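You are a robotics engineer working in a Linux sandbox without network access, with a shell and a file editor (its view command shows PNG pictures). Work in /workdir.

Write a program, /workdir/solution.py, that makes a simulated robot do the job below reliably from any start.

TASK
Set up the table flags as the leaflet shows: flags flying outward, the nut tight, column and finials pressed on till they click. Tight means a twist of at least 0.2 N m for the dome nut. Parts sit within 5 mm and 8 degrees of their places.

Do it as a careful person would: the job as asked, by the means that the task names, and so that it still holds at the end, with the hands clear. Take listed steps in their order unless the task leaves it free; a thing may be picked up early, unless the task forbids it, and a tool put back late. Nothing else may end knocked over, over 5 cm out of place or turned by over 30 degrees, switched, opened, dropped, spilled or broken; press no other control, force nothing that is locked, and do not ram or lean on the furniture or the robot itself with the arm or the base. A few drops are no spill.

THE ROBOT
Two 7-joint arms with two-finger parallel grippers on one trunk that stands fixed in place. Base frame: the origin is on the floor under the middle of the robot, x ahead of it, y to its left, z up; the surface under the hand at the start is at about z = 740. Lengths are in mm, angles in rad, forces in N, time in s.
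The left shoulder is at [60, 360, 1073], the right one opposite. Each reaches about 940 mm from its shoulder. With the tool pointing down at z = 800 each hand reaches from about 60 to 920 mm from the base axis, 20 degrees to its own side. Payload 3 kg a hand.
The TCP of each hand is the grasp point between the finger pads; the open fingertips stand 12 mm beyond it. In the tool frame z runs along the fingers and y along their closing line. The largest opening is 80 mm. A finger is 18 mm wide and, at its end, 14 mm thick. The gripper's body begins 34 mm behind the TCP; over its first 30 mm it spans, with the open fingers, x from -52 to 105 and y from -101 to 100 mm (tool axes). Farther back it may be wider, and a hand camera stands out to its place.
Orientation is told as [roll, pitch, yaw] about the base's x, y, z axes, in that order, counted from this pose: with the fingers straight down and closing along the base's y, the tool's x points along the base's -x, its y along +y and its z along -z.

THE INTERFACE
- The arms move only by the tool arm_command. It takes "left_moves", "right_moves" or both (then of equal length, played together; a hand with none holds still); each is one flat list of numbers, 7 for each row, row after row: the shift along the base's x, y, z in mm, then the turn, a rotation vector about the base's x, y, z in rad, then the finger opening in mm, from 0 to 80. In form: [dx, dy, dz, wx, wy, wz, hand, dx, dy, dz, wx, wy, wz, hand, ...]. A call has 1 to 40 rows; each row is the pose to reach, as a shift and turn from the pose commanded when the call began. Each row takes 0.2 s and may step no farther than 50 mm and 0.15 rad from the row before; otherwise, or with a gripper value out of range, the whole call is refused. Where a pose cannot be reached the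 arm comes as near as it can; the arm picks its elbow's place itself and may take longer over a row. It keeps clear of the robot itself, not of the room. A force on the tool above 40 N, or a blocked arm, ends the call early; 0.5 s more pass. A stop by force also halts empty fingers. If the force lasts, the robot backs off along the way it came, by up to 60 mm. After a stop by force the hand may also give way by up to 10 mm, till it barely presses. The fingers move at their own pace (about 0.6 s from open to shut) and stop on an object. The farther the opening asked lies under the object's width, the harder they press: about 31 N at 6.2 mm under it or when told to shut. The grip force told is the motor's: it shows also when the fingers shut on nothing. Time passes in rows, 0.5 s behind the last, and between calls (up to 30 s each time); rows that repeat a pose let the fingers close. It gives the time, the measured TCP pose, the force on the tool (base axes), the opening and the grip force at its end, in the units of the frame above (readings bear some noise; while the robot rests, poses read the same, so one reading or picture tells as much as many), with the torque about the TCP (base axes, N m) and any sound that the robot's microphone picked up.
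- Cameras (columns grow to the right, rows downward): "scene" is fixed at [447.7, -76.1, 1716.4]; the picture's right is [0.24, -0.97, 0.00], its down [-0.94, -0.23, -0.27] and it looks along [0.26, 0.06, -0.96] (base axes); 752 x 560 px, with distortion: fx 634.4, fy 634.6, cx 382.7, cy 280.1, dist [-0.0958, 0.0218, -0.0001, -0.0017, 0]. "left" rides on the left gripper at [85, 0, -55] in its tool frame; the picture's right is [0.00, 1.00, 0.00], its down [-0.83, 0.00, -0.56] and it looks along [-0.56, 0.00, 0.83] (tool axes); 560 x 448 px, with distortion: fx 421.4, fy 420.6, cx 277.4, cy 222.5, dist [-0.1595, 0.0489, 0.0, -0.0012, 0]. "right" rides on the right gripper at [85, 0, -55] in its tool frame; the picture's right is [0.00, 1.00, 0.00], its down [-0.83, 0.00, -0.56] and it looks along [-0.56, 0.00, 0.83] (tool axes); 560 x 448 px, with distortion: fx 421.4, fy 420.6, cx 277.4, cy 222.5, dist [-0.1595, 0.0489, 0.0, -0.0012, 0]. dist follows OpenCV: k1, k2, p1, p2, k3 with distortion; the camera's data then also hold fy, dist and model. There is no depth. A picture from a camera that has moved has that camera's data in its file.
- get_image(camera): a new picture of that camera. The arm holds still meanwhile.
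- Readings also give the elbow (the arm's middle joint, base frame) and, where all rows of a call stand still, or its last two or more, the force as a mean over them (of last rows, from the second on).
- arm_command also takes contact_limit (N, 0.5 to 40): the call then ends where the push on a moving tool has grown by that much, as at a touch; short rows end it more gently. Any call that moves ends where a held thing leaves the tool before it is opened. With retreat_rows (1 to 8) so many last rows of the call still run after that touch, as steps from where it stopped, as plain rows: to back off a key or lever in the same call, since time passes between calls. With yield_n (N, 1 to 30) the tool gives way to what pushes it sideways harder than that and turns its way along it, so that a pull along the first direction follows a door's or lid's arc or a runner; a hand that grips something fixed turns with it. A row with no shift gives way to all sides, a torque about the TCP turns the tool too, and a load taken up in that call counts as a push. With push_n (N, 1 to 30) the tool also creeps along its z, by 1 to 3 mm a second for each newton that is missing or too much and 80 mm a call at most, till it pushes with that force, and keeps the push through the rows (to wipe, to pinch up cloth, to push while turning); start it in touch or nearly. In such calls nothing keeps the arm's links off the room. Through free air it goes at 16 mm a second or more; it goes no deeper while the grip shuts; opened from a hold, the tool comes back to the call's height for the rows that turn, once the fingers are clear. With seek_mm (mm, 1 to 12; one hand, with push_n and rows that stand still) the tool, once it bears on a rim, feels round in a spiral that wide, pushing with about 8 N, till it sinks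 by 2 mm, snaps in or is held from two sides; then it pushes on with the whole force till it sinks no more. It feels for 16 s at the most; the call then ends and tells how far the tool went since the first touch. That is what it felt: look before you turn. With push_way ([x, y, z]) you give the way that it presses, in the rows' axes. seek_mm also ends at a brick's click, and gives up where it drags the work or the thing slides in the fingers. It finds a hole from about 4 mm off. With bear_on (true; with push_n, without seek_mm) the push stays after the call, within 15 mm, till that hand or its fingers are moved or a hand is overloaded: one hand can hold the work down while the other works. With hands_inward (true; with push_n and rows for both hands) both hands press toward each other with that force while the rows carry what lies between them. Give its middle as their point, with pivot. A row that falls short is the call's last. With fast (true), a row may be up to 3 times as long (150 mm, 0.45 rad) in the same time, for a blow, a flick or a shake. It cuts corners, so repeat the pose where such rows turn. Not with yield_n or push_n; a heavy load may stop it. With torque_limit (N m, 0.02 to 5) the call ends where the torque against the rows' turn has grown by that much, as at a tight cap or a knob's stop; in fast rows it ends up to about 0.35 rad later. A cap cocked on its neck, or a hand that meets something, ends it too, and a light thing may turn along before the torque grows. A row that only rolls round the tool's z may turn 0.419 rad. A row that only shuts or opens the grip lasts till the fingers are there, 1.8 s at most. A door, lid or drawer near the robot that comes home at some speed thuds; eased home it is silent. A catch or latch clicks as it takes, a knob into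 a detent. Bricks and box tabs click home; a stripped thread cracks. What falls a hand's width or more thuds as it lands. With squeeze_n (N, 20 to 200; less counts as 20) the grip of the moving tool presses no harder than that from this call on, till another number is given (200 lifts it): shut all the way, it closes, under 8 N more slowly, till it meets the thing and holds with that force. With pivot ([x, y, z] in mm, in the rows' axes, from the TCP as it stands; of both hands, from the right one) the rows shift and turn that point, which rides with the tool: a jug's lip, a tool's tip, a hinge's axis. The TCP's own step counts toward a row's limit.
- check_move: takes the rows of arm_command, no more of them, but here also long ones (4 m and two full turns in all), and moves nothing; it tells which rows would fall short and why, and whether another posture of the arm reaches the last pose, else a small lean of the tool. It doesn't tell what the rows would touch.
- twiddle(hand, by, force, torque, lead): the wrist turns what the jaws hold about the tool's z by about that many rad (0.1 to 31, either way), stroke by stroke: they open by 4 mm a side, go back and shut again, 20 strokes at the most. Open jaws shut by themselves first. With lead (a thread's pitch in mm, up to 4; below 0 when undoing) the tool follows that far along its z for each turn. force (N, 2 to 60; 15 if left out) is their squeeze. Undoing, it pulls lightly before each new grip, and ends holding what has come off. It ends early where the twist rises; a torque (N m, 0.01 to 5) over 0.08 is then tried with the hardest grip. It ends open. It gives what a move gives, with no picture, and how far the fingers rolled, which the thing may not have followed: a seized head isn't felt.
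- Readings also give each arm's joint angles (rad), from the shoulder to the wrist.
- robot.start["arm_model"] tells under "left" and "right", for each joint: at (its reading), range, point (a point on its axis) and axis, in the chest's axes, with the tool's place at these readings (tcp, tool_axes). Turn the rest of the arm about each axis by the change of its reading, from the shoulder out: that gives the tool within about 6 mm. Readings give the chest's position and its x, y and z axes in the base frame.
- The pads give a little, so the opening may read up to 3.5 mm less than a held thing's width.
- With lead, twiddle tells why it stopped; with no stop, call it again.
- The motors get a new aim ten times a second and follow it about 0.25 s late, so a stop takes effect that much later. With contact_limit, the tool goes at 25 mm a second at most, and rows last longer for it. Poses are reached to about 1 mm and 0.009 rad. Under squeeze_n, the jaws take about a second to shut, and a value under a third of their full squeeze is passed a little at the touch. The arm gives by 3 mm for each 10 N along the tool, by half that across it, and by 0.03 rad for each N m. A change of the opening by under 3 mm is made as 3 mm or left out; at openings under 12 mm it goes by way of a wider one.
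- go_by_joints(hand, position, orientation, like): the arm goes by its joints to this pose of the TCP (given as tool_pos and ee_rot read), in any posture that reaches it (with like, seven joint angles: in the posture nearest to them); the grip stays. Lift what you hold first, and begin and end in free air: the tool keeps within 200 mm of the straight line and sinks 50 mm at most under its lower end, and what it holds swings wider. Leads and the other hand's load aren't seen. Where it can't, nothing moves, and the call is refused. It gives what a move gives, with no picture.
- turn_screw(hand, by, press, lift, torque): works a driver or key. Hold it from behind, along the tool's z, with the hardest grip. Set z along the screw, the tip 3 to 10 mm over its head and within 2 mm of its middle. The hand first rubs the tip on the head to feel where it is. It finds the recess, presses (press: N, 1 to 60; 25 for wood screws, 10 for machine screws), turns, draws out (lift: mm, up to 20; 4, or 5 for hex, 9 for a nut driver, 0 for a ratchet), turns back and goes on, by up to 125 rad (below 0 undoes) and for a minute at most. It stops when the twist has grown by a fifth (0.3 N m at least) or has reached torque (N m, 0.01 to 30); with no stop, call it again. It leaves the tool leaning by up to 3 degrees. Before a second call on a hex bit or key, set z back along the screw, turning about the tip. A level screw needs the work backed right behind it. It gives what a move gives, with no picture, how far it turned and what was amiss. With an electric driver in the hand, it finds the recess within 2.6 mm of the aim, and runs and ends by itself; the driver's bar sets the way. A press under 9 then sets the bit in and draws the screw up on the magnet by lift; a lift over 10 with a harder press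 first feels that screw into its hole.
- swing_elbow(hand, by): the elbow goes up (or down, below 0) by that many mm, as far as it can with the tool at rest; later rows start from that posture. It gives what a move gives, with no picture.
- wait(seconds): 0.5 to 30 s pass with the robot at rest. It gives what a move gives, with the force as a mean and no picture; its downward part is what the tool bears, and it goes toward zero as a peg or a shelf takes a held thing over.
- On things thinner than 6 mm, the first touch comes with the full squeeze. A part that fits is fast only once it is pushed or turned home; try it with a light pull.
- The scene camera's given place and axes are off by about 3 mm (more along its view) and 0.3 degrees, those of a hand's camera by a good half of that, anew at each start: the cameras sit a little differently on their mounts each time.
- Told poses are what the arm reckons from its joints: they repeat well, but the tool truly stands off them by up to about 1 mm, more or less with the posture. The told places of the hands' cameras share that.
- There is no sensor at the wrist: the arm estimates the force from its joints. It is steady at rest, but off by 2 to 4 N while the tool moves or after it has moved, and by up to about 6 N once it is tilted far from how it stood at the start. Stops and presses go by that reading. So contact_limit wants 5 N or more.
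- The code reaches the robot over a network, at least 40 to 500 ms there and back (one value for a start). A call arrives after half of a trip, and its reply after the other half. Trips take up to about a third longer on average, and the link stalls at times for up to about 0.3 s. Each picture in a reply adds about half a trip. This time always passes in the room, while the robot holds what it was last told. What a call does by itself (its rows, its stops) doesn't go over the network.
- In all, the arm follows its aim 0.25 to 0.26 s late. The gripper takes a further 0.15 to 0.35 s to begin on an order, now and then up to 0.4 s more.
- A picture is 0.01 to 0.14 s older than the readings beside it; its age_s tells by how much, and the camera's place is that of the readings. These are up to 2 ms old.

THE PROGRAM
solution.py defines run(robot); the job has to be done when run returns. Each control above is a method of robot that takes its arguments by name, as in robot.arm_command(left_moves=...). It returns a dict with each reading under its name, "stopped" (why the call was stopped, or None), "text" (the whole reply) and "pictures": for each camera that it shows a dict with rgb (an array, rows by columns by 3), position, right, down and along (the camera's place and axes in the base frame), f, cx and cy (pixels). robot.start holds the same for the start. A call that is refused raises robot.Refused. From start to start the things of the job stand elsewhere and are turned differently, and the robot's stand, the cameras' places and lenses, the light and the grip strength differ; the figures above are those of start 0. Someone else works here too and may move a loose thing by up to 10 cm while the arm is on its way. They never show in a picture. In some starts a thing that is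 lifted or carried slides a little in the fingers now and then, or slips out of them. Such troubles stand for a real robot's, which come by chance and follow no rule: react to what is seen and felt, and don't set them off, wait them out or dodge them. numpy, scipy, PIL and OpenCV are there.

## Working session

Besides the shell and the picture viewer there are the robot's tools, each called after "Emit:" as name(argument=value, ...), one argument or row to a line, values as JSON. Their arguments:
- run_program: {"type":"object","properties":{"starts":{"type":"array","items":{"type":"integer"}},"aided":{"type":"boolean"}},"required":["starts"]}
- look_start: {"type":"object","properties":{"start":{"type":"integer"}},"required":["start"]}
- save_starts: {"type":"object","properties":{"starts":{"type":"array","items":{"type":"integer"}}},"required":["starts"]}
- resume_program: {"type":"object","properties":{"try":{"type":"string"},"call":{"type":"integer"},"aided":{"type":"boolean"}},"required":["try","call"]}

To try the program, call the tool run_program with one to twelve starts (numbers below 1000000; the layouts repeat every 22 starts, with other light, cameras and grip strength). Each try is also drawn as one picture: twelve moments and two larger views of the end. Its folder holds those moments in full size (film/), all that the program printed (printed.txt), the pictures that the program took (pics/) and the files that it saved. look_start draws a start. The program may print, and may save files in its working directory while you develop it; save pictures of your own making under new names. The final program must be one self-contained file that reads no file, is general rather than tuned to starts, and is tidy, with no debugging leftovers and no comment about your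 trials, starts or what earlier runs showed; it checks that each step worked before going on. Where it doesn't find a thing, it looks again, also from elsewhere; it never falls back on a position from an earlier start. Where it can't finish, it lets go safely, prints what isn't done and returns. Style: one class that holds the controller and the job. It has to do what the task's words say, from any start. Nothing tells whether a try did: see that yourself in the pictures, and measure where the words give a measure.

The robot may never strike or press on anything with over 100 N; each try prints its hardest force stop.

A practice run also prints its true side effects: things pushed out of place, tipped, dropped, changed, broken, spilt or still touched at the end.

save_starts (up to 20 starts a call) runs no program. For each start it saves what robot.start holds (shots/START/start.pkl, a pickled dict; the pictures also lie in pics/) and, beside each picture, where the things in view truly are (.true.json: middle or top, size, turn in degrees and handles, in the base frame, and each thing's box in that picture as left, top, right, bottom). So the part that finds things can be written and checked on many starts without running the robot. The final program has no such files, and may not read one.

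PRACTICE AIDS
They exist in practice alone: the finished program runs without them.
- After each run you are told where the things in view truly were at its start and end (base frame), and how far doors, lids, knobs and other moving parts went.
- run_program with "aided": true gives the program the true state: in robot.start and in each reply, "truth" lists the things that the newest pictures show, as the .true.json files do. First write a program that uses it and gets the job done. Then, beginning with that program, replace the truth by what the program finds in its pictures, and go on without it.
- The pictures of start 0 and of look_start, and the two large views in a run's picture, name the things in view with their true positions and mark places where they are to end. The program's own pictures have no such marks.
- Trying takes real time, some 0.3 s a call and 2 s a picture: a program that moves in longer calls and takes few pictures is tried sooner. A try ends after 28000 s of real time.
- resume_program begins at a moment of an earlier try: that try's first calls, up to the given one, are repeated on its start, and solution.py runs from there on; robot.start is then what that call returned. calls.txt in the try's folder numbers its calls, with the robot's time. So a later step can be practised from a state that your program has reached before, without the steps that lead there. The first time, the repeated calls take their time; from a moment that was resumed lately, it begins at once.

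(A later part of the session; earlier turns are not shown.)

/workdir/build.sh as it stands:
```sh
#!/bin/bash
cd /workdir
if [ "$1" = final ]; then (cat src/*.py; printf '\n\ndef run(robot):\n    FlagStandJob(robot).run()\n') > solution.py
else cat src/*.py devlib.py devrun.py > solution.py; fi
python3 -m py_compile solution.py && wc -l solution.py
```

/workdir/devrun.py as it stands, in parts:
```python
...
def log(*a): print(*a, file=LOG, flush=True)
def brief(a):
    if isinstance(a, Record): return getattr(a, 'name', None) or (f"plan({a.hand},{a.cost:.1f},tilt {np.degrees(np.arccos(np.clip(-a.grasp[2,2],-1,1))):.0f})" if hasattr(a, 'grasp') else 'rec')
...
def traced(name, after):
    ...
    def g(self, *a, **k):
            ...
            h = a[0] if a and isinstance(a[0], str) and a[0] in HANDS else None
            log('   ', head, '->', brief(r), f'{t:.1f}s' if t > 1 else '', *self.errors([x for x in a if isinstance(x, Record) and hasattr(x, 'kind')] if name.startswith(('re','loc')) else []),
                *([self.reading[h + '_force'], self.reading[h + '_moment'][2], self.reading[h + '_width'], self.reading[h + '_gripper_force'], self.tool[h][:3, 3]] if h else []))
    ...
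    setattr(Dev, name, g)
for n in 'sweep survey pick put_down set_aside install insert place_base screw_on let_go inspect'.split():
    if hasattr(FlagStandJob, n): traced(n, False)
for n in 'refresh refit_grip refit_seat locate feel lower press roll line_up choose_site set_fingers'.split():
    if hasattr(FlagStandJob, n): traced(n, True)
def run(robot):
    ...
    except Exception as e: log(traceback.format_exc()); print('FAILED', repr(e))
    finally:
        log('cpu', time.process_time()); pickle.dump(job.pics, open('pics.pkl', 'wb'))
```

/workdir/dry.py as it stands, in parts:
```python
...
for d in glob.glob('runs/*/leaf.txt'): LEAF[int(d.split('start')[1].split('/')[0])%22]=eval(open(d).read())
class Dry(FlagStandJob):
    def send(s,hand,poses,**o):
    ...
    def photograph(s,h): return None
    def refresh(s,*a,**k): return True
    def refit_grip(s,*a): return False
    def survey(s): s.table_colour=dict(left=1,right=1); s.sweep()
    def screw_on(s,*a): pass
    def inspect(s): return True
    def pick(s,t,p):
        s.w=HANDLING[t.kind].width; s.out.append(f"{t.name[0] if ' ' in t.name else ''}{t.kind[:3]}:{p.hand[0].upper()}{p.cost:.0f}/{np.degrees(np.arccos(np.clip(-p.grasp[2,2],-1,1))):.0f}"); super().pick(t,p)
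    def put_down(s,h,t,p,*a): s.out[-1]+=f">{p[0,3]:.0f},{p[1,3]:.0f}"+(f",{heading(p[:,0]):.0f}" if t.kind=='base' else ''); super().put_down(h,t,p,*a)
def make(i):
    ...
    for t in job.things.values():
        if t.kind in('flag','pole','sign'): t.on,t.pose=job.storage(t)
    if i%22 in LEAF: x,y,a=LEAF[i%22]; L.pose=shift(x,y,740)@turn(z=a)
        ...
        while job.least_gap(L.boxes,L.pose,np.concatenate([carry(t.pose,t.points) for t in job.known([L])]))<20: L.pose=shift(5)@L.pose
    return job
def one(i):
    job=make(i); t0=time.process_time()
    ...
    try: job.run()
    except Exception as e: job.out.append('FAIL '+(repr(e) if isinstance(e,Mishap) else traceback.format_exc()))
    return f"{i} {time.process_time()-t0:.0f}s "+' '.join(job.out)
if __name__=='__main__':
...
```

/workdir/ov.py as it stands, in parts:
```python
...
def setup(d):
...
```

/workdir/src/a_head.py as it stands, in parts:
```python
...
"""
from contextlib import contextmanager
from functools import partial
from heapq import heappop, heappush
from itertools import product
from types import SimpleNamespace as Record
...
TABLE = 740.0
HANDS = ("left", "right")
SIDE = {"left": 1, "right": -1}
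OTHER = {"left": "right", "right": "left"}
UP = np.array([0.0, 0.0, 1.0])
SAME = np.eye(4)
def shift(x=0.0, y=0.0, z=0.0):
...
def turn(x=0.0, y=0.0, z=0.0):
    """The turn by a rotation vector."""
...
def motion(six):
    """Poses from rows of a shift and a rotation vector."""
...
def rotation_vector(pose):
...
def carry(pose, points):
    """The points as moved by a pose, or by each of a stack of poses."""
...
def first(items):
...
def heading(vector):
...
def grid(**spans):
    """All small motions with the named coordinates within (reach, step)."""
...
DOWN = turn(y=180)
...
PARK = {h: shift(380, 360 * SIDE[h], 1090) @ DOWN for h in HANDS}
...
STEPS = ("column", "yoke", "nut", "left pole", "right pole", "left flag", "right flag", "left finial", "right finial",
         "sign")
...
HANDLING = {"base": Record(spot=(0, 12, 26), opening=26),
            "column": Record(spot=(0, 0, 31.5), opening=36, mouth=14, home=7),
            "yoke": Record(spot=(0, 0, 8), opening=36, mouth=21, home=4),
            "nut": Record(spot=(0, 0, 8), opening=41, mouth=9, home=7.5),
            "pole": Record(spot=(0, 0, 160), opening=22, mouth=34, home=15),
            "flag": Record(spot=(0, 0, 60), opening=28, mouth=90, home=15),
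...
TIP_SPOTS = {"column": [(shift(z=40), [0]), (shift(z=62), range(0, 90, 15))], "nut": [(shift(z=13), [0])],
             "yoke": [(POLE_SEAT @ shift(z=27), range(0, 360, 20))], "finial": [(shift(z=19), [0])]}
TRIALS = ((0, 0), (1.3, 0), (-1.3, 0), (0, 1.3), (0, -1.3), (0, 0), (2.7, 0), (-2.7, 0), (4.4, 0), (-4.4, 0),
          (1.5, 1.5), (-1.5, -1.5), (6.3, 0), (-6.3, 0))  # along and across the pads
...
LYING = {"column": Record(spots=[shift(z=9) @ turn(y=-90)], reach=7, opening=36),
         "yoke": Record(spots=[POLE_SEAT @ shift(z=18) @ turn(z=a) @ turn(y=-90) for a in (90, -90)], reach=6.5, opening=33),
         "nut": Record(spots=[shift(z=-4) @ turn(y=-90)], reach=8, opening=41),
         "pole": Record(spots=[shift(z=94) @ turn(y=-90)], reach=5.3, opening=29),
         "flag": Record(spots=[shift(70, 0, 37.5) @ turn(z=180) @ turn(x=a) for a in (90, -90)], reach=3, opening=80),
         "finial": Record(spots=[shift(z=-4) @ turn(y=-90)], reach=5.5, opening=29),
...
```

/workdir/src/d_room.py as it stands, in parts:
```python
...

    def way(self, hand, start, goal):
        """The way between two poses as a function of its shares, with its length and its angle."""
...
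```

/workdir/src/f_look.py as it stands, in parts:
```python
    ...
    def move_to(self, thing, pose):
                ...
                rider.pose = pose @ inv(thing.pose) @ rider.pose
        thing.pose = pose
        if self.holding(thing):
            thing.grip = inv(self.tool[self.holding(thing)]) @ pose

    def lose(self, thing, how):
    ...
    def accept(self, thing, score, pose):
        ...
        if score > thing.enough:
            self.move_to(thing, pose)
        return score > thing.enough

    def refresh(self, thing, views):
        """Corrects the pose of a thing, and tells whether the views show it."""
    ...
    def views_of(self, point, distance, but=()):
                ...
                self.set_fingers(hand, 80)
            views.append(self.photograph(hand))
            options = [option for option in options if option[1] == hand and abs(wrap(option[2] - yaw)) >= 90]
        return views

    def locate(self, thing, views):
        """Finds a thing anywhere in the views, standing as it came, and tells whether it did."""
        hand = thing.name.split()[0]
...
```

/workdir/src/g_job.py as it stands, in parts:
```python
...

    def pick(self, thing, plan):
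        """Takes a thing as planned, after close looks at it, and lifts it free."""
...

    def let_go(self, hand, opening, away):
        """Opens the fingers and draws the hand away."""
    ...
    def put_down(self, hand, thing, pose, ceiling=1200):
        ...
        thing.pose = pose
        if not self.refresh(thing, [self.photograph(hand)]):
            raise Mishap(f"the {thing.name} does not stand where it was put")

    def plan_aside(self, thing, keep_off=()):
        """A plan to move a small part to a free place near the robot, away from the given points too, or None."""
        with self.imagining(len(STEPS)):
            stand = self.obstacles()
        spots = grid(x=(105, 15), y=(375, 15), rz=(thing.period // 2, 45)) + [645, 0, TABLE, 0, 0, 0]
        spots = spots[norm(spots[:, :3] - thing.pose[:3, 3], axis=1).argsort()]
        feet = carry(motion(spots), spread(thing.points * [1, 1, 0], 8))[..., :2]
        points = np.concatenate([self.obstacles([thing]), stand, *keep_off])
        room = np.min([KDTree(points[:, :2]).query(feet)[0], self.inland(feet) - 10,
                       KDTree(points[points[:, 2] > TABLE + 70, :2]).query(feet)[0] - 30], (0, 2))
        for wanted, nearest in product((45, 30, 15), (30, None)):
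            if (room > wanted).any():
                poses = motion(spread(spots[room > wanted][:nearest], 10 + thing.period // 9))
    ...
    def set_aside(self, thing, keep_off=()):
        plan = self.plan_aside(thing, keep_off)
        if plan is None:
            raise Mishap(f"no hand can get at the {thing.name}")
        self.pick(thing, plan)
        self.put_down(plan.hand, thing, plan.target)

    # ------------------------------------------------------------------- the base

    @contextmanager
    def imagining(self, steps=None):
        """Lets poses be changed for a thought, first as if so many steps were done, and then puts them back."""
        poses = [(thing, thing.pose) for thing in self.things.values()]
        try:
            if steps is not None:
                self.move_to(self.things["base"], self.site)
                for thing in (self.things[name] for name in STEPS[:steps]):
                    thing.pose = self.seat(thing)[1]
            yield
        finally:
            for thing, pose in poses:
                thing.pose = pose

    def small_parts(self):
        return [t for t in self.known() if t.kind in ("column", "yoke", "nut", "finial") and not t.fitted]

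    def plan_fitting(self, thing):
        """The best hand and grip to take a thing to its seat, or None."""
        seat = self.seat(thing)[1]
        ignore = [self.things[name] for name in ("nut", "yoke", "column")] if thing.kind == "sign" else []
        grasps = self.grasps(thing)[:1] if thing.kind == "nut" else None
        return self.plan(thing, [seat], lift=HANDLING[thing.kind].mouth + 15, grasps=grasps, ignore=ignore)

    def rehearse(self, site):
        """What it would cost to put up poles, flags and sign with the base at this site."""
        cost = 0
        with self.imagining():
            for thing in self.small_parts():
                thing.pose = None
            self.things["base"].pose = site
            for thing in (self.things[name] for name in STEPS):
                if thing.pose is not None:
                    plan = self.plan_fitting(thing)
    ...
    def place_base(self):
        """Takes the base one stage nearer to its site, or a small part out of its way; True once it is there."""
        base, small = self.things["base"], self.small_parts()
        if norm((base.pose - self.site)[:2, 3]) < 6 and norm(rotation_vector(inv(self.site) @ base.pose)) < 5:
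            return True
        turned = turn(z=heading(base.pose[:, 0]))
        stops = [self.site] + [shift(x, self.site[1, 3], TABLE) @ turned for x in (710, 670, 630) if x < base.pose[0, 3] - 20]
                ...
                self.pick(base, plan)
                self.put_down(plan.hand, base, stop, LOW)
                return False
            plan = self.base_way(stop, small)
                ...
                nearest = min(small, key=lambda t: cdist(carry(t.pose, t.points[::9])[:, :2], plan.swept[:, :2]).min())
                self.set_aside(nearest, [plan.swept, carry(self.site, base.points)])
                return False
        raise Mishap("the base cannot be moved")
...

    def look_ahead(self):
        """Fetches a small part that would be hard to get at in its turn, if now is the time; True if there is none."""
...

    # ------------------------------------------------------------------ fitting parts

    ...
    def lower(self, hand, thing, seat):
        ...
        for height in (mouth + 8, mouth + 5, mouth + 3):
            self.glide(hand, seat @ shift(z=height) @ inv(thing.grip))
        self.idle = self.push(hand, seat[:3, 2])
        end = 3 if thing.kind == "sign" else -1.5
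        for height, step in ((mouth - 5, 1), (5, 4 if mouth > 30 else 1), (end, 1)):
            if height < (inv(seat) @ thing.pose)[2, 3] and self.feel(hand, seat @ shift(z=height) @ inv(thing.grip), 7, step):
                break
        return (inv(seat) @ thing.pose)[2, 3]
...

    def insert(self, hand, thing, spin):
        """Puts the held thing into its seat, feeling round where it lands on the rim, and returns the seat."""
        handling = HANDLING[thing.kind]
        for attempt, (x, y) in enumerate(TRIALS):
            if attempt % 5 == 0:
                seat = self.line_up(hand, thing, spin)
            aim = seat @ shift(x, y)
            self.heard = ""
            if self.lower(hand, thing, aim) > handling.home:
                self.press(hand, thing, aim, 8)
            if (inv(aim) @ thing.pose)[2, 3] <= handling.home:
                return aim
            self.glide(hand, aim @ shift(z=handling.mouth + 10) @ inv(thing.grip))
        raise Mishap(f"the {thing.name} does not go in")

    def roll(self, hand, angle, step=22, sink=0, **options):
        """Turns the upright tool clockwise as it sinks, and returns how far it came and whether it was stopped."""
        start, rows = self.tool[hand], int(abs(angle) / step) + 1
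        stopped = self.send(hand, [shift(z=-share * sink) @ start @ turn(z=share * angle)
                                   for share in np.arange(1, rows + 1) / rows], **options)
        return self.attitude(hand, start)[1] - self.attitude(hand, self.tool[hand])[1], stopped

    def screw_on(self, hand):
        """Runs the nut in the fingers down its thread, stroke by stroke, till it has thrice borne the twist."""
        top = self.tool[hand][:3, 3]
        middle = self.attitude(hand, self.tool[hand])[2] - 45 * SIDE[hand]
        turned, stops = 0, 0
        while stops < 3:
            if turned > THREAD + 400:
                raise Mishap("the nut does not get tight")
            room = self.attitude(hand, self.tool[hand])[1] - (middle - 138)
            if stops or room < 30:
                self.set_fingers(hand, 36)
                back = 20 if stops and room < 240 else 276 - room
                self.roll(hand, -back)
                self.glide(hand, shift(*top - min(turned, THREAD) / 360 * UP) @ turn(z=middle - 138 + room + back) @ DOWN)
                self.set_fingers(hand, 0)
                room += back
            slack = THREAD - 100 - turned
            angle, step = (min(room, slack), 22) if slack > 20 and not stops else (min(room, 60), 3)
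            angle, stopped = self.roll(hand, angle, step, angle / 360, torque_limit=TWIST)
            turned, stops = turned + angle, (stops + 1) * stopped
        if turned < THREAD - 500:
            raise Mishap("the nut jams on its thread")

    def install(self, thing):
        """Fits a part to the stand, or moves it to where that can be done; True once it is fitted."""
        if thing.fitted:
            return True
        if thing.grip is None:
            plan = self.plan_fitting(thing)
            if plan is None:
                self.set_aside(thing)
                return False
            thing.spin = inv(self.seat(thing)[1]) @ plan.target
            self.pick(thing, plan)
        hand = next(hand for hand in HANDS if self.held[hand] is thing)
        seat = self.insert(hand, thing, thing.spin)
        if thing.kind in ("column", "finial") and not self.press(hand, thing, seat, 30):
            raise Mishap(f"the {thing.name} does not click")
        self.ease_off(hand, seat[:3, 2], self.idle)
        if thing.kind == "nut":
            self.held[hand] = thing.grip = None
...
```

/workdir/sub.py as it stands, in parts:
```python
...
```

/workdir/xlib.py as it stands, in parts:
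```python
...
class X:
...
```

```bash
cd /workdir && python3 - <<'E'
from sub import sub,between
sub('f','''        thing.pose = pose
        if self.holding(thing):
            thing.grip = inv(self.tool[self.holding(thing)]) @ pose
''','''        thing.pose = pose
''')
sub('f','''            self.move_to(thing, pose)
        return score''','''            self.move_to(thing, pose)
            if self.holding(thing):
                thing.grip = inv(self.tool[self.holding(thing)]) @ pose
        return score''')
between('g','    def pick(self','    def let_go(','''    def grip(self, thing, plan):
        """Shuts the fingers on a thing as planned, after close looks at it."""
        hand, opening = plan.hand, self.opening_for(thing)
        self.accept(thing, 1, plan.source)
        above = self.drawn_back(hand, thing.pose @ plan.grasp, thing)
        self.travel(hand, above, opening=opening)
        views = []
        for back in (20, 0):
            views.append(self.photograph(hand))
            if not self.refresh(thing, views) and not self.giver and not thing.fitted:
                self.glide(hand, above)
                raise self.lose(thing, "is not where it was")
            goal = thing.pose @ plan.grasp @ shift(z=-back)
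            if self.feel(hand, goal, 10, 4):
                if norm((self.tool[hand] - goal)[:3, 3]) > 2.5:
                    self.glide(hand, above)
                    raise Mishap(f"the hand touched something on its way to the {thing.name}")
                self.ease_off(hand, -goal[:3, 2], 0)
        self.set_fingers(hand, 0)
        if not 3.5 < self.reading[hand + "_width"] < opening - 3:
            self.let_go(hand, opening, above)
            raise Mishap(f"the fingers missed the {thing.name}")

    def pick(self, thing, plan):
        """Takes a thing as planned, from where it rests or from the other hand."""
        hand, giver = plan.hand, self.giver
        if self.held[hand] is thing:
            return
        self.grip(thing, plan)
        miss = inv(self.tool[hand]) @ thing.pose @ plan.grasp
        thing.grip = thing.taken = motion([miss[0, 3], 0, miss[2, 3], 0, rotation_vector(miss)[1], 0]) @ inv(plan.grasp)
        self.held[hand], thing.tries = thing, 0
        if giver:
            self.held[giver.hand] = self.giver = None
            try:
                self.set_fingers(giver.hand, LYING[thing.kind].opening)
            finally:
                self.withdraw(giver.hand)
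            return
        way = UP if thing.pose[2, 2] < 0.98 else thing.pose[:3, 2]
        start = self.tool[hand]
        if self.feel(hand, shift(*self.lift_out(thing) * way) @ start, 20, 3):
            self.feel(hand, start, 20, 3)
            self.let_go(hand, self.opening_for(thing), self.drawn_back(hand, start, thing))
            raise Mishap(f"the {thing.name} sticks")

''')
sub('g','''        if not self.refresh(thing, [self.photograph(hand)]):
            raise Mishap(f"the {thing.name} does not stand where it was put")
''','''        if not self.refresh(thing, [self.photograph(hand)]):
            raise self.lose(thing, "does not stand where it was put")

    def lay_down(self, hand):
        """Lowers the held thing over the table till it touches something, and lets go of it."""
        thing = self.held[hand]
        inward = np.maximum(self.corner + 50 - carry(thing.pose, thing.points)[:, :2].min(0), 0)
        if inward.any() and thing.kind != "base":
            self.travel(hand, shift(*inward) @ self.tool[hand])
        while self.tool[hand][2, 3] > TABLE and not self.feel(hand, shift(z=-120) @ self.tool[hand], 8, 4):
            continue
        self.ease_off(hand, UP, 0)
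        self.let_go(hand, min(self.reading[hand + "_width"] + 16, 80), shift(z=50) @ self.tool[hand])
        raise self.lose(thing, "had to be laid down")
''')
sub('g','''        if plan is None:
            raise Mishap(f"no hand can get at the {thing.name}")
        self.pick(thing, plan)
        self.put_down(plan.hand, thing, plan.target)
''','''        if plan is None:
            raise Mishap(f"no hand can move the {thing.name}")
        self.pick(thing, plan)
        self.put_down(plan.hand, thing, plan.target)

    # ------------------------------------------------------------------ fallen parts

    def offer_pose(self, hand, thing, grasp):
        """Where the tool holds a thing upright for the other hand, if it has this grip on it from the side."""
        points, x = self.obstacles([thing]), self.corner[0] + 55
        below = (np.abs(points[:, 0] - x) < 150) & (np.abs(points[:, 1] - 110 * SIDE[hand]) < 260)
        tool = turn(z=-90 * SIDE[hand] - heading(grasp[:, 2])) @ grasp
        tool[:3, 3] = x, 0, points[below, 2].max(initial=TABLE + 30) + 140
        return tool

    def as_giver(self, hand, tool, width):
        """The hand with points all through it and its wrist, as the other hand has to mind them."""
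        boxes = np.r_[self.hand_boxes(hand), self.finger_boxes(width), [[[-90, -90, -280], [90, 90, -150]]]]
        shares = grid(x=(6, 1), y=(6, 1), z=(6, 2))[:, None, :3] / 12 + 0.5
        return Record(hand=hand, points=carry(tool, (boxes[:, 0] + shares * np.ptp(boxes, axis=1)).reshape(-1, 3)))

    def side_grips(self, thing):
        """The plans to take up a thing that lies, the easiest first."""
        lying, points, plans = LYING[thing.kind], self.obstacles([thing]), []
        spins = self.spins(thing) + [shift(z=75) @ turn(x=180)] * (thing.kind == "flag") \\
            + [turn(z=180)] * (thing.kind == "sign")
        for hand, spot, tilt in product(HANDS, lying.spots, range(-40, 41, 5)):
            rise = 9.5 * abs(np.sin(np.radians(tilt)))
            grasp = spot @ shift(z=rise - lying.reach) @ turn(y=tilt) @ shift(z=12) @ DOWN
            tips = carry(grasp, list(product((-9, 9), np.array([-1, 1]) * (lying.opening / 2 + 10), [12])))
            sources = [thing.pose @ spin for spin in spins if carry(thing.pose @ spin, tips)[:, 2].min() > TABLE - 3]
            cost, source = self.easiest(hand, thing, sources, grasp, points, 0, np.inf)
            if source is not None and rise < lying.reach * 0.65:
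                away = self.offer_pose(hand, thing, grasp)[0, 0] > 0.5
                plans.append(Record(cost=cost + 3 * rise + 10 * away, hand=hand, grasp=grasp, source=source))
        return sorted(plans, key=lambda plan: plan.cost)

    def hold_out(self, thing):
        """Takes up a thing that lies, and holds it upright so that the other hand can take it over."""
        best = np.inf, None
        for plan in self.side_grips(thing):
            if plan.cost < best[0] - 12:
                with self.imagining():
                    plan.offer = self.offer_pose(plan.hand, thing, plan.grasp)
                    self.giver = self.as_giver(plan.hand, plan.offer, LYING[thing.kind].opening - 10)
                    thing.pose = plan.offer @ inv(plan.grasp)
                    taking = self.plan_aside(thing) if thing.kind in TIP_SPOTS else self.plan_fitting(thing)
                if taking:
                    best = min(best, (plan.cost + taking.cost, plan), key=first)
        plan = best[1]
        if plan is None:
            raise Mishap(f"no hand can take up the {thing.name}")
        self.pick(thing, plan)
        self.travel(plan.hand, self.upright(plan.hand, plan.offer))
        try:
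            self.glide(plan.hand, plan.offer, 0.7)
        except Mishap:
            self.glide(plan.hand, self.upright(plan.hand, plan.offer))
            raise
        self.giver = self.as_giver(plan.hand, self.tool[plan.hand], self.reading[plan.hand + "_width"])
''')
sub('d','''    def way(self''','''    def upright(self, hand, tool):
        """The pose without its lean."""
        return shift(*tool[:3, 3]) @ turn(z=self.attitude(hand, tool)[1]) @ DOWN

    def way(self''')
sub('g','''        poses = [(thing, thing.pose) for thing in self.things.values()]
''','''        poses, giver = [(thing, thing.pose) for thing in self.things.values()], self.giver
''')
sub('g','''        finally:
            for thing, pose in poses:''','''        finally:
            self.giver = giver
            for thing, pose in poses:''')
sub('g','''        with self.imagining(len(STEPS)):
            stand = self.obstacles()
''','''        with self.imagining(len(STEPS)):
            self.giver = None
            stand = self.obstacles()
''')
sub('g','np.concatenate([self.obstacles([thing]), stand, *keep_off])','np.concatenate([carry(t.pose, t.points) for t in self.known([thing])] + [stand, *keep_off])')
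sub('g','t.kind in ("column", "yoke", "nut", "finial") and not t.fitted','t.kind in TIP_SPOTS and not t.fitted')
sub('g','''        grasps = self.grasps(thing)[:1] if thing.kind == "nut" else None
''','''        grasps = self.grasps(thing)[:1] if thing.kind == "nut" else None
        if grasps and self.holding(thing) and np.abs((thing.grip @ grasps[0] - SAME) * [25, 25, 25, 1])[:3, 2:].max() > 1.5:
            return None
''')
sub('g','''        """Takes the base one stage nearer to its site, or a small part out of its way; True once it is there."""
        base, small = self.things["base"], self.small_parts()
        if norm((base.pose - self.site)[:2, 3]) < 6 and norm(rotation_vector(inv(self.site) @ base.pose)) < 5:
            return True
''','''        """Takes the base one stage nearer to its site, or a small part out of its way."""
        base, small = self.things["base"], self.small_parts()
''')
sub('g','''stop, LOW)
                return False''','''stop, LOW)
                return''')
sub('g','''base.points)])
                return False''','''base.points)])
                return''')
between('g','    def look_ahead(self','    # ------------------------------------------------------------------ fitting parts','''    def awkward_part(self):
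        """A small part that would be hard to get at in its turn and is best fetched now, or None."""
        for thing in sorted(self.small_parts(), key=lambda t: STEPS.index(t.name)):
            with self.imagining(STEPS.index(thing.name)):
                plan = self.plan_fitting(thing)
            if plan and (plan.cost < 14 or thing.taken is not None):
                continue
            if self.fetching_cost(thing) < min(self.fetching_costs_later(thing)) + 2 and self.plan_aside(thing):
                return thing
        return None

''')
sub('g','''            views.append(self.photograph(hand))
        self.refit_grip(hand, thing, views)
''','''            views.append(self.photograph(hand))
            slid = self.refit_grip(hand, thing, views[-1:])
        self.refit_grip(hand, thing, views[-1:] if slid else views)
        if thing.kind == "nut" and not self.plan_fitting(thing):
            raise Mishap("the nut has slid in the fingers")
''')
sub('g','''            self.glide(hand, seat @ shift(z=height) @ inv(thing.grip))
        self.idle = self.push(hand, seat[:3, 2])
''','''            self.idle = self.push(hand, seat[:3, 2])
            if self.feel(hand, seat @ shift(z=height) @ inv(thing.grip), 9):
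                return (inv(seat) @ thing.pose)[2, 3]
        self.idle = self.push(hand, seat[:3, 2])
''')
between('g','    def insert(self','    def roll(','''    def insert(self, hand, thing, spin):
        """Puts the held thing into its seat, feeling round where it lands on the rim, and returns the seat."""
        handling = HANDLING[thing.kind]
        for attempt, (along, across) in enumerate(TRIALS):
            if attempt % 5 == 0:
                seat = self.line_up(hand, thing, spin)
            closing = self.tool[hand][:3, 1]
            aim = shift(*along * np.cross(closing, seat[:3, 2]) + across * closing) @ seat
            above, self.heard = aim @ shift(z=handling.mouth + 12) @ inv(thing.grip), ""
            if self.lower(hand, thing, aim) > handling.home:
                self.press(hand, thing, aim, 8)
            is_in = (inv(aim) @ thing.pose)[2, 3] <= handling.home
            if not is_in:
                self.glide(hand, above)
            if "snap" not in self.heard and self.refit_grip(hand, thing, [self.photograph(hand)]) \\
                    and (not is_in or norm((inv(aim) @ thing.pose)[:2, 3]) > 8):
                self.feel(hand, above, 15, 4)
                raise Mishap(f"the {thing.name} has slid in the fingers")
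            if is_in:
                return aim
        raise Mishap(f"the {thing.name} does not go in")

''')
between('g','    def screw_on(self',None,'''    def screw_on(self, hand):
        """Runs the nut in the fingers down its thread, stroke by stroke, till it has thrice borne the twist."""
        top = self.tool[hand][:3, 3] + min(self.turned, THREAD) / 360 * UP
        middle = self.attitude(hand, self.tool[hand])[2] - 45 * SIDE[hand]
        most, stops = max(self.turned, THREAD) + 500, 0
        while stops < 3:
            if self.reading[hand + "_width"] < 15:
                self.turned = 0
                raise self.lose(self.things["nut"], "has come off its thread")
            if self.turned > most:
                raise Mishap("the nut does not get tight")
            room = self.attitude(hand, self.tool[hand])[1] - (middle - 138)
            if stops or room < 30:
                self.set_fingers(hand, 36)
                back = 20 if stops and room < 240 else 276 - room
                self.roll(hand, -back)
                room += back
                self.glide(hand, shift(*top - min(self.turned, THREAD) / 360 * UP) @ turn(z=middle - 138 + room) @ DOWN)
                self.set_fingers(hand, 0)
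            slack = THREAD - 100 - self.turned
            angle, step = (min(room, slack), 22) if slack > 20 and not stops else (min(room, 60), 3)
            angle, stopped = self.roll(hand, angle, step, angle / 360, torque_limit=TWIST)
            self.turned, stops = self.turned + angle, (stops + 1) * stopped
        if self.turned < THREAD - 500:
            raise Mishap("the nut jams on its thread")
        self.tight = True

    def tighten(self, hand=None):
        """Screws the nut tight, with the hand that is on it or else with a new grip."""
        if hand is None:
            nut = self.things["nut"]
            nut.pose = self.seat(nut)[1] @ shift(z=max(THREAD - self.turned, 0) / 360 + 0.5)
            plan = self.plan_fitting(nut)
            if plan is None:
                raise Mishap("no hand can get at the nut")
            self.grip(nut, plan)
            hand = plan.hand
        try:
            self.screw_on(hand)
        finally:
            self.let_go(hand, HANDLING["nut"].opening, shift(z=42) @ self.tool[hand])
        self.look_at_stand()

    def install(self, thing):
        """Fits a part to the stand, or moves it to where that can be done."""
        plan = self.plan_fitting(thing)
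        if plan is None:
            self.set_aside(thing)
            return
        hand, spin = plan.hand, inv(self.seat(thing)[1]) @ plan.target
        self.pick(thing, plan)
        seat = self.insert(hand, thing, spin)
        clicked = thing.kind not in ("column", "finial") or self.press(hand, thing, seat, 32)
        axis = seat[:3, 2]
        self.ease_off(hand, axis, self.idle)
        if not clicked and not self.feel(hand, shift(*25 * axis) @ self.tool[hand], 5, 1):
            raise Mishap(f"the {thing.name} does not click")
        self.held[hand] = thing.grip = None
        thing.on, thing.pose = self.seat(thing)
        thing.fitted = True
        if thing.kind == "nut":
            self.tighten(hand)
            return
        self.let_go(hand, 13 if thing.kind == "sign" else HANDLING[thing.kind].opening, shift(*42 * axis) @ self.tool[hand])
        if not self.refresh(thing, [self.photograph(hand)]):
            raise self.lose(thing, "is not in its place")

    def straighten(self, flag):
        """Turns a flag outward by shutting the fingers on its cloth where the cloth should be."""
        seat, points, options = self.seat(flag)[1], self.obstacles([flag]), []
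        for hand, yaw, tilt in product(HANDS, (0, 180), (-24, -12, 0, 12, 24)):
            tool = seat @ shift(42, 0, 75) @ turn(y=tilt) @ turn(z=yaw) @ DOWN
            gap = self.clearance(hand, tool, 76, points)
            options.append((self.strain(hand, tool) - min(gap, 15) if gap > 2 else np.inf, hand, tool))
        cost, hand, tool = min(options, key=first)
        if cost == np.inf:
            raise Mishap(f"no hand can turn the {flag.name}")
        self.travel(hand, tool @ shift(z=-45), opening=76)
        if not self.feel(hand, tool, 6, 4):
            self.set_fingers(hand, 4)
        self.let_go(hand, 40, tool @ shift(z=-45))

    # ---------------------------------------------------------------------- the job

    def stray_flags(self):
        """The fitted flags that do not fly outward."""
        flags = [self.things[hand + " flag"] for hand in HANDS]
        return [flag for flag in flags if flag.fitted and abs(heading((inv(self.seat(flag)[1]) @ flag.pose)[:, 0])) > 5]

    def give_up_hold(self, thing):
        """Gets a thing out of the hand: onto a free place if that can be done, else right where it is."""
        hand = self.holding(thing)
        if self.giver:
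            self.giver = None
            self.glide(hand, self.upright(hand, self.tool[hand]))
        elif thing.kind != "base" and thing.tries < 5 and self.plan_aside(thing):
            self.set_aside(thing)
            return
        self.lay_down(hand)

    def advance(self):
        """Does the next thing that there is to do, and tells whether the job is done."""
        base, due, held = self.things["base"], self.due(), self.held["left"] or self.held["right"]
        if self.site is None:
            left, right = (self.things[hand + " finial"] for hand in HANDS)
            left.pose, right.pose = sorted((left.pose, right.pose), key=lambda pose: -pose[1, 3])
            self.site = self.choose_site()
        if self.things["column"].fitted:
            self.site = base.pose
        placed = norm((base.pose - self.site)[:2, 3]) < 6 and norm(rotation_vector(inv(self.site) @ base.pose)) < 5
        if held and (held.tries > 2 or held is base):
            self.give_up_hold(held)
        elif held:
            (self.install if placed and held is due else self.set_aside)(held)
        elif fallen := next(filter(self.lies, self.known()), None):
            self.hold_out(fallen)
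        elif self.things["nut"].fitted and not self.tight:
            self.tighten()
        elif awkward := self.awkward_part():
            self.set_aside(awkward)
        elif not placed:
            self.place_base()
        elif due:
            self.install(due)
        else:
            self.look_at_stand()
            for flag in self.stray_flags():
                self.straighten(flag)
            return not self.stray_flags()
        return False

    def look_again(self):
        """Finds out how things stand, at the start or after a mishap."""
        held = self.held["left"] or self.held["right"]
        if not held:
            if self.giver:
                giver, self.giver = self.giver, None
                self.withdraw(giver.hand)
            self.survey()
        elif self.giver:
            self.travel(OTHER[self.giver.hand], PARK[OTHER[self.giver.hand]])
        elif held is self.due() and held.tries < 3:
            self.look_at_stand()

    def clear_hands(self):
        """Lets go of what is held and parks both hands."""
        for hand in sorted(HANDS, key=lambda hand: self.held[hand] is not None):
            for _ in range(4):
                try:
                    if self.held[hand]:
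                        self.held[hand].tries += 2
                        self.give_up_hold(self.held[hand])
                    self.travel(hand, PARK[hand])
                    break
                except (Mishap, self.robot.Refused) as mishap:
                    print(mishap)

    def run(self):
        unsure, mishaps = True, Counter()
        try:
            for _ in range(70):
                try:
                    if unsure:
                        self.look_again()
                    unsure = False
                    if self.advance():
                        break
                except (Mishap, self.robot.Refused) as mishap:
                    print(mishap)
                    unsure = True
                    mishaps[str(mishap)] += 1
                    for thing in filter(None, self.held.values()):
                        thing.tries += 1
                    if mishaps[str(mishap)] > 4:
                        break
        finally:
            self.clear_hands()
        undone = [f"the {name} is not fitted" for name in STEPS if not self.things[name].fitted]
        undone += ["the nut is not tight"] * (not self.tight)
        undone += [f"the {flag.name} does not fly outward" for flag in self.stray_flags()]
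        print("Not done: " + ", ".join(undone) if undone else "The table flags are set up.")
''')
sub('a','from contextlib','from collections import Counter\nfrom contextlib')
sub('a','from heapq import heappop, heappush\n','')
sub('devrun.py',"let_go inspect'","let_go look_at_stand hold_out withdraw straighten lay_down tighten views_of'")
sub('devrun.py',"locate feel","locate find_again feel")
sub('devrun.py',"('re','loc')","('re','loc','find')")
sub('devrun.py',"def brief(a):","_print = print\ndef print(*a, **k):\n    _print(*a, **k)\n    if not k: log('PRINT', *a)\ndef brief(a):")
sub('dry.py',"t.on,t.pose=job.storage(t)","t.pose=job.storage(t)")
sub('dry.py',"    def inspect(s): return True","    def locate(s,*a): return True")
sub('dry.py',"def screw_on(s,*a): pass","def screw_on(s,*a): s.tight=True")
sub('dry.py',"s.w=HANDLING[t.kind].width;","s.w=min(s.opening_for(t)-16+11*(s.opening_for(t)==80),75);")
sub('dry.py',"    return job\n","    job.corner=np.array(CORNER.get(i%22,(501.,-300)))\n    return job\n")
sub('dry.py',"class Dry","CORNER=eval(open('corners.txt').read())\nclass Dry")
E
cat > /tmp/cn.py <<'E'
import sys; sys.path.insert(0,'.')
from ov import *
C={}
for d in sorted(glob.glob('runs/02*/pics.pkl')):
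    i=int(d.split('start')[1].split('/')[0])%22
    if i not in C:
        try: job,P,V=setup(d[:-9]); job.measure_table(V); C[i]=tuple(job.corner.tolist())
        except Exception as e: pass
open('corners.txt','w').write(repr(C)); print(C)
E
export OMP_NUM_THREADS=1 OPENBLAS_NUM_THREADS=1; ./build.sh; python3 /tmp/cn.py; time python3 dry.py "range(22)"
```

```text
1816 solution.py
{6: (502.0, -350.0), 0: (502.0, -450.0), 1: (498.0, -402.0), 2: (552.0, -452.0), 3: (550.0, -250.0), 4: (498.0, -300.0), 5: (500.0, -448.0), 7: (502.0, -352.0), 8: (502.0, -402.0), 11: (500.0, -350.0), 12: (502.0, -450.0), 13: (500.0, -352.0), 14: (500.0, -402.0), 15: (502.0, -454.0), 16: (500.0, -350.0), 17: (504.0, -450.0), 18: (502.0, -354.0), 20: (502.0, -452.0), 21: (502.0, -350.0), 9: (552.0, -398.0), 10: (500.0, -300.0), 19: (502.0, -402.0)}
0 5s bas:R2/0>710,-73,-90 col:R0/0 yok:R6/0 nut:R7/0 nut:R0/0>600,-45 FAIL Traceback (most recent call last):
  File "/workdir/dry.py", line 33, in one
    try: job.run()
         ~~~~~~~^^
  File "<string>", line 1716, in run
  File "<string>", line 1674, in advance
  File "<string>", line 1602, in install
  File "<string>", line 1527, in insert
  File "<string>", line 1491, in line_up
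  File "<string>", line 1363, in plan_fitting
ValueError: setting an array element with a sequence. The requested array has an inhomogeneous shape after 1 dimensions. The detected shape was (2,) + inhomogeneous part.

1 5s bas:R4/0>690,-34,-90 col:R0/0 yok:R5/0 nut:R6/0 nut:R0/0>570,-210 FAIL Traceback (most recent call last):
  File "/workdir/dry.py", line 33, in one
    try: job.run()
         ~~~~~~~^^
  File "<string>", line 1716, in run
  File "<string>", line 1674, in advance
  File "<string>", line 1602, in install
  File "<string>", line 1527, in insert
  File "<string>", line 1491, in line_up
  File "<string>", line 1363, in plan_fitting
ValueError: setting an array element with a sequence. The requested array has an inhomogeneous shape after 1 dimensions. The detected shape was (2,) + inhomogeneous part.

2 6s bas:R4/0>690,-85,-120 col:R1/0 yok:R10/0 nut:R3/0 nut:R0/0>645,60 FAIL Traceback (most recent call last):
  File "/workdir/dry.py", line 33, in one
    try: job.run()
         ~~~~~~~^^
  File "<string>", line 1716, in run
  File "<string>", line 1674, in advance
  File "<string>", line 1602, in install
  File "<string>", line 1527, in insert
  File "<string>", line 1491, in line_up
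  File "<string>", line 1363, in plan_fitting
ValueError: setting an array element with a sequence. The requested array has an inhomogeneous shape after 1 dimensions. The detected shape was (2,) + inhomogeneous part.

3 7s yok:L19/27>645,300 bas:L7/10>710,104,-120 col:L1/0 yok:L21/0 nut:L4/0 nut:L0/0>630,330 FAIL Traceback (most recent call last):
  File "/workdir/dry.py", line 33, in one
    try: job.run()
         ~~~~~~~^^
  File "<string>", line 1716, in run
  File "<string>", line 1674, in advance
  File "<string>", line 1602, in install
  File "<string>", line 1527, in insert
  File "<string>", line 1491, in line_up
  File "<string>", line 1363, in plan_fitting
ValueError: setting an array element with a sequence. The requested array has an inhomogeneous shape after 1 dimensions. The detected shape was (2,) + inhomogeneous part.

4 5s bas:L8/10>710,89,-105 col:L0/0 yok:L9/0 nut:L4/0 nut:L0/0>600,195 FAIL Traceback (most recent call last):
  File "/workdir/dry.py", line 33, in one
    try: job.run()
         ~~~~~~~^^
  File "<string>", line 1716, in run
  File "<string>", line 1674, in advance
  File "<string>", line 1602, in install
  File "<string>", line 1527, in insert
  File "<string>", line 1491, in line_up
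  File "<string>", line 1363, in plan_fitting
ValueError: setting an array element with a sequence. The requested array has an inhomogeneous shape after 1 dimensions. The detected shape was (2,) + inhomogeneous part.

5 104s col:L47/25>615,225 bas:R6/0>690,-56,-75 col:L3/0 yok:L13/0 nut:R4/0 nut:R0/0>600,-225 FAIL Traceback (most recent call last):
  File "/workdir/dry.py", line 33, in one
    try: job.run()
         ~~~~~~~^^
  File "<string>", line 1716, in run
  File "<string>", line 1674, in advance
  File "<string>", line 1602, in install
  File "<string>", line 1527, in insert
  File "<string>", line 1491, in line_up
  File "<string>", line 1363, in plan_fitting
ValueError: setting an array element with a sequence. The requested array has an inhomogeneous shape after 1 dimensions. The detected shape was (2,) + inhomogeneous part.

6 5s bas:L5/10>730,24,-90 col:L3/0 yok:L7/0 nut:L5/0 nut:L0/0>615,30 FAIL Traceback (most recent call last):
  File "/workdir/dry.py", line 33, in one
    try: job.run()
         ~~~~~~~^^
  File "<string>", line 1716, in run
  File "<string>", line 1674, in advance
  File "<string>", line 1602, in install
  File "<string>", line 1527, in insert
  File "<string>", line 1491, in line_up
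  File "<string>", line 1363, in plan_fitting
ValueError: setting an array element with a sequence. The requested array has an inhomogeneous shape after 1 dimensions. The detected shape was (2,) + inhomogeneous part.

7 7s col:L8/0>570,375 nut:L11/18>570,-60 bas:L4/0>710,11,-90 col:L2/0 yok:L5/0 nut:L4/0 nut:L0/0>585,60 FAIL Traceback (most recent call last):
  File "/workdir/dry.py", line 33, in one
    try: job.run()
         ~~~~~~~^^
  File "<string>", line 1716, in run
  File "<string>", line 1674, in advance
  File "<string>", line 1602, in install
  File "<string>", line 1527, in insert
  File "<string>", line 1491, in line_up
  File "<string>", line 1363, in plan_fitting
ValueError: setting an array element with a sequence. The requested array has an inhomogeneous shape after 1 dimensions. The detected shape was (2,) + inhomogeneous part.

8 16s col:L19/18>600,255 rfin:R1/0>570,-75 bas:R3/0>690,-11,-105 col:L1/0 yok:L6/0 nut:R3/0 nut:R0/0>570,0 FAIL Traceback (most recent call last):
  File "/workdir/dry.py", line 33, in one
    try: job.run()
         ~~~~~~~^^
  File "<string>", line 1716, in run
  File "<string>", line 1674, in advance
  File "<string>", line 1602, in install
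  File "<string>", line 1527, in insert
  File "<string>", line 1491, in line_up
  File "<string>", line 1363, in plan_fitting
ValueError: setting an array element with a sequence. The requested array has an inhomogeneous shape after 1 dimensions. The detected shape was (2,) + inhomogeneous part.

9 114s yok:L7/12>690,360 yok:L6/12>690,360 yok:L6/12>690,360 yok:L6/12>690,360 yok:L6/12>690,360 yok:L6/12>690,360 yok:L6/12>690,360 yok:L6/12>690,360 yok:L6/12>690,360 yok:L6/12>690,360 yok:L6/12>690,360 yok:L6/12>690,360 yok:L6/12>690,360 yok:L6/12>690,360 yok:L6/12>690,360 yok:L6/12>690,360 yok:L6/12>690,360 yok:L6/12>690,360 yok:L6/12>690,360 yok:L6/12>690,360 yok:L6/12>690,360 yok:L6/12>690,360 yok:L6/12>690,360 yok:L6/12>690,360 yok:L6/12>690,360 yok:L6/12>690,360 yok:L6/12>690,360 yok:L6/12>690,360 yok:L6/12>690,360 yok:L6/12>690,360 yok:L6/12>690,360 yok:L6/12>690,360 yok:L6/12>690,360 yok:L6/12>690,360 yok:L6/12>690,360 yok:L6/12>690,360 yok:L6/12>690,360 yok:L6/12>690,360 yok:L6/12>690,360 yok:L6/12>690,360 yok:L6/12>690,360 yok:L6/12>690,360 yok:L6/12>690,360 yok:L6/12>690,360 yok:L6/12>690,360 yok:L6/12>690,360 yok:L6/12>690,360 yok:L6/12>690,360 yok:L6/12>690,360 yok:L6/12>690,360 yok:L6/12>690,360 yok:L6/12>690,360 yok:L6/12>690,360 yok:L6/12>690,360 yok:L6/12>690,360 yok:L6/12>690,360 yok:L6/12>690,360 yok:L6/12>690,360 yok:L6/12>690,360 yok:L6/12>690,360 yok:L6/12>690,360 yok:L6/12>690,360 yok:L6/12>690,360 yok:L6/12>690,360 yok:L6/12>690,360 yok:L6/12>690,360 yok:L6/12>690,360 yok:L6/12>690,360 yok:L6/12>690,360 yok:L6/12>690,360 !!Not done: the column is not fitted, the yoke is not fitted, the nut is not fitted, the left pole is not fitted, the right pole is not fitted, the left flag is not fitted, the right flag is not fitted, the left finial is not fitted, the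 right finial is not fitted, the sign is not fitted, the nut is not tight
10 5s bas:L4/0>710,70,-105 col:L1/0 yok:L5/0 nut:L4/0 nut:L0/0>630,195 FAIL Traceback (most recent call last):
  File "/workdir/dry.py", line 33, in one
    try: job.run()
         ~~~~~~~^^
  File "<string>", line 1716, in run
  File "<string>", line 1674, in advance
  File "<string>", line 1602, in install
  File "<string>", line 1527, in insert
  File "<string>", line 1491, in line_up
  File "<string>", line 1363, in plan_fitting
ValueError: setting an array element with a sequence. The requested array has an inhomogeneous shape after 1 dimensions. The detected shape was (2,) + inhomogeneous part.

11 11s lfin:L9/10>570,-150 bas:L4/10>730,50,-90 col:L2/0 yok:L7/0 nut:L5/0 nut:L0/0>600,30 FAIL Traceback (most recent call last):
  File "/workdir/dry.py", line 33, in one
    try: job.run()
         ~~~~~~~^^
  File "<string>", line 1716, in run
  File "<string>", line 1674, in advance
  File "<string>", line 1602, in install
  File "<string>", line 1527, in insert
  File "<string>", line 1491, in line_up
  File "<string>", line 1363, in plan_fitting
ValueError: setting an array element with a sequence. The requested array has an inhomogeneous shape after 1 dimensions. The detected shape was (2,) + inhomogeneous part.

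12 8s nut:R11/5>570,-225 bas:R5/0>710,-89,-75 col:R0/0 yok:R5/0 nut:R4/0 nut:R0/0>570,-60 FAIL Traceback (most recent call last):
  File "/workdir/dry.py", line 33, in one
    try: job.run()
         ~~~~~~~^^
  File "<string>", line 1716, in run
  File "<string>", line 1674, in advance
  File "<string>", line 1602, in install
  File "<string>", line 1527, in insert
  File "<string>", line 1491, in line_up
  File "<string>", line 1363, in plan_fitting
ValueError: setting an array element with a sequence. The requested array has an inhomogeneous shape after 1 dimensions. The detected shape was (2,) + inhomogeneous part.

13 7s nut:L13/15>570,-45 bas:L3/0>690,52,-105 col:L1/0 yok:L5/0 nut:L4/0 nut:L0/0>570,60 FAIL Traceback (most recent call last):
  File "/workdir/dry.py", line 33, in one
    try: job.run()
         ~~~~~~~^^
  File "<string>", line 1716, in run
  File "<string>", line 1674, in advance
  File "<string>", line 1602, in install
  File "<string>", line 1527, in insert
  File "<string>", line 1491, in line_up
  File "<string>", line 1363, in plan_fitting
ValueError: setting an array element with a sequence. The requested array has an inhomogeneous shape after 1 dimensions. The detected shape was (2,) + inhomogeneous part.

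14 25s col:L28/35>615,195 lfin:L1/0>675,300 bas:R4/0>690,-28,-90 rfin:L11/15>570,-165 col:L2/0 yok:L10/0 nut:R3/0 nut:R0/0>570,-45 FAIL Traceback (most recent call last):
  File "/workdir/dry.py", line 33, in one
    try: job.run()
         ~~~~~~~^^
  File "<string>", line 1716, in run
  File "<string>", line 1674, in advance
  File "<string>", line 1602, in install
  File "<string>", line 1527, in insert
  File "<string>", line 1491, in line_up
  File "<string>", line 1363, in plan_fitting
ValueError: setting an array element with a sequence. The requested array has an inhomogeneous shape after 1 dimensions. The detected shape was (2,) + inhomogeneous part.

15 8s yok:R7/12>570,120 bas:R3/0>690,-93,-90 col:R8/10 yok:R19/10 nut:R7/0 nut:R0/0>570,135 FAIL Traceback (most recent call last):
  File "/workdir/dry.py", line 33, in one
    try: job.run()
         ~~~~~~~^^
  File "<string>", line 1716, in run
  File "<string>", line 1674, in advance
  File "<string>", line 1602, in install
  File "<string>", line 1527, in insert
  File "<string>", line 1491, in line_up
  File "<string>", line 1363, in plan_fitting
ValueError: setting an array element with a sequence. The requested array has an inhomogeneous shape after 1 dimensions. The detected shape was (2,) + inhomogeneous part.

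16 20s bas:L4/0>690,6,-90 col:L1/0 yok:L5/0 nut:R4/0 nut:R0/0>570,-60 FAIL Traceback (most recent call last):
  File "/workdir/dry.py", line 33, in one
    try: job.run()
         ~~~~~~~^^
  File "<string>", line 1716, in run
  File "<string>", line 1674, in advance
  File "<string>", line 1602, in install
  File "<string>", line 1527, in insert
  File "<string>", line 1491, in line_up
  File "<string>", line 1363, in plan_fitting
ValueError: setting an array element with a sequence. The requested array has an inhomogeneous shape after 1 dimensions. The detected shape was (2,) + inhomogeneous part.

17 11s lfin:L22/18>585,-15 bas:R1/0>690,-68,-105 col:L7/10 yok:R5/0 nut:R3/0 nut:R0/0>585,120 FAIL Traceback (most recent call last):
  File "/workdir/dry.py", line 33, in one
    try: job.run()
         ~~~~~~~^^
  File "<string>", line 1716, in run
  File "<string>", line 1674, in advance
  File "<string>", line 1602, in install
  File "<string>", line 1527, in insert
  File "<string>", line 1491, in line_up
  File "<string>", line 1363, in plan_fitting
ValueError: setting an array element with a sequence. The requested array has an inhomogeneous shape after 1 dimensions. The detected shape was (2,) + inhomogeneous part.

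18 11s rfin:L27/37>570,300 bas:L3/0>690,7,-120 col:R1/0 yok:L11/0 nut:R3/0 nut:R0/0>570,150 FAIL Traceback (most recent call last):
  File "/workdir/dry.py", line 33, in one
    try: job.run()
         ~~~~~~~^^
  File "<string>", line 1716, in run
  File "<string>", line 1674, in advance
  File "<string>", line 1602, in install
  File "<string>", line 1527, in insert
  File "<string>", line 1491, in line_up
  File "<string>", line 1363, in plan_fitting
ValueError: setting an array element with a sequence. The requested array has an inhomogeneous shape after 1 dimensions. The detected shape was (2,) + inhomogeneous part.

19 6s bas:R8/0>710,-31,-90 col:L3/0 yok:R5/0 nut:R4/0 nut:R0/0>570,-60 FAIL Traceback (most recent call last):
  File "/workdir/dry.py", line 33, in one
    try: job.run()
         ~~~~~~~^^
  File "<string>", line 1716, in run
  File "<string>", line 1674, in advance
  File "<string>", line 1602, in install
  File "<string>", line 1527, in insert
  File "<string>", line 1491, in line_up
  File "<string>", line 1363, in plan_fitting
ValueError: setting an array element with a sequence. The requested array has an inhomogeneous shape after 1 dimensions. The detected shape was (2,) + inhomogeneous part.

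20 80s rfin:R31/37>600,-165 bas:R2/0>690,-63,-75 col:R0/0 yok:R5/0 nut:R4/0 nut:R0/0>570,-225 FAIL Traceback (most recent call last):
  File "/workdir/dry.py", line 33, in one
    try: job.run()
         ~~~~~~~^^
  File "<string>", line 1716, in run
  File "<string>", line 1674, in advance
  File "<string>", line 1602, in install
  File "<string>", line 1527, in insert
  File "<string>", line 1491, in line_up
  File "<string>", line 1363, in plan_fitting
ValueError: setting an array element with a sequence. The requested array has an inhomogeneous shape after 1 dimensions. The detected shape was (2,) + inhomogeneous part.

21 10s yok:L18/20>585,120 nut:L23/30>585,15 bas:L1/0>690,25,-90 col:L1/0 yok:L8/0 nut:L3/0 nut:L0/0>570,30 FAIL Traceback (most recent call last):
  File "/workdir/dry.py", line 33, in one
    try: job.run()
         ~~~~~~~^^
  File "<string>", line 1716, in run
  File "<string>", line 1674, in advance
  File "<string>", line 1602, in install
  File "<string>", line 1527, in insert
  File "<string>", line 1491, in line_up
  File "<string>", line 1363, in plan_fitting
ValueError: setting an array element with a sequence. The requested array has an inhomogeneous shape after 1 dimensions. The detected shape was (2,) + inhomogeneous part.

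real	4m36.108s
user	8m1.774s
sys	0m0.147s
```

```bash
cd /workdir && python3 - <<'E'
from sub import sub
sub('g','thing.grip @ grasps[0] - SAME','thing.grip @ grasps[0][1] - SAME')
sub('dry.py','traceback.format_exc()))','" ".join(traceback.format_exc().split())[-170:]))')
sub('dry.py',"+' '.join(job.out)","+(' '.join(job.out)).replace('!!The table flags are set up.','OK')[:330]")
E
export OMP_NUM_THREADS=1 OPENBLAS_NUM_THREADS=1; python3 - <<'E'
from dry import *
job=make(9); job.survey(); job.site=job.choose_site(); print(job.site[:2,3],heading(job.site[:,0]))
for t in job.known(): print(t.name,t.pose[:2,3].round(),round(heading(t.pose[:,0])),end='; ')
for k in range(2):
    a=job.awkward_part(); print('\nawk',a and a.name); job.advance(); print(job.out)
s=job.small_parts(); p=job.base_way(job.site,s); print(p and [(t.name,cdist(carry(t.pose,t.points[::9])[:,:2],p.swept[:,:2]).min().round(), bool(job.base_way(job.site,[t]))) for t in s])
E
```

```text
[690.  -59.4] -75.0
base [815.  -4.] -172; column [ 614. -119.] -94; yoke [676. -46.] 96; nut [599. -59.] 8; sign [701. 192.] -84; leaflet [1055.   -4.] -90; left finial [639.  51.] 141; left pole [805. 158.] -84; left flag [753. 147.] 96; left holder [752. 198.] -84; right finial [ 646. -234.] -101; right pole [ 794. -175.] -65; right flag [ 744. -193.] -65; right holder [ 769. -236.] -65; 
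awk yoke
['yok:L7/12>690,360']

awk yoke
['yok:L7/12>690,360', 'yok:L6/12>690,360']
None
```

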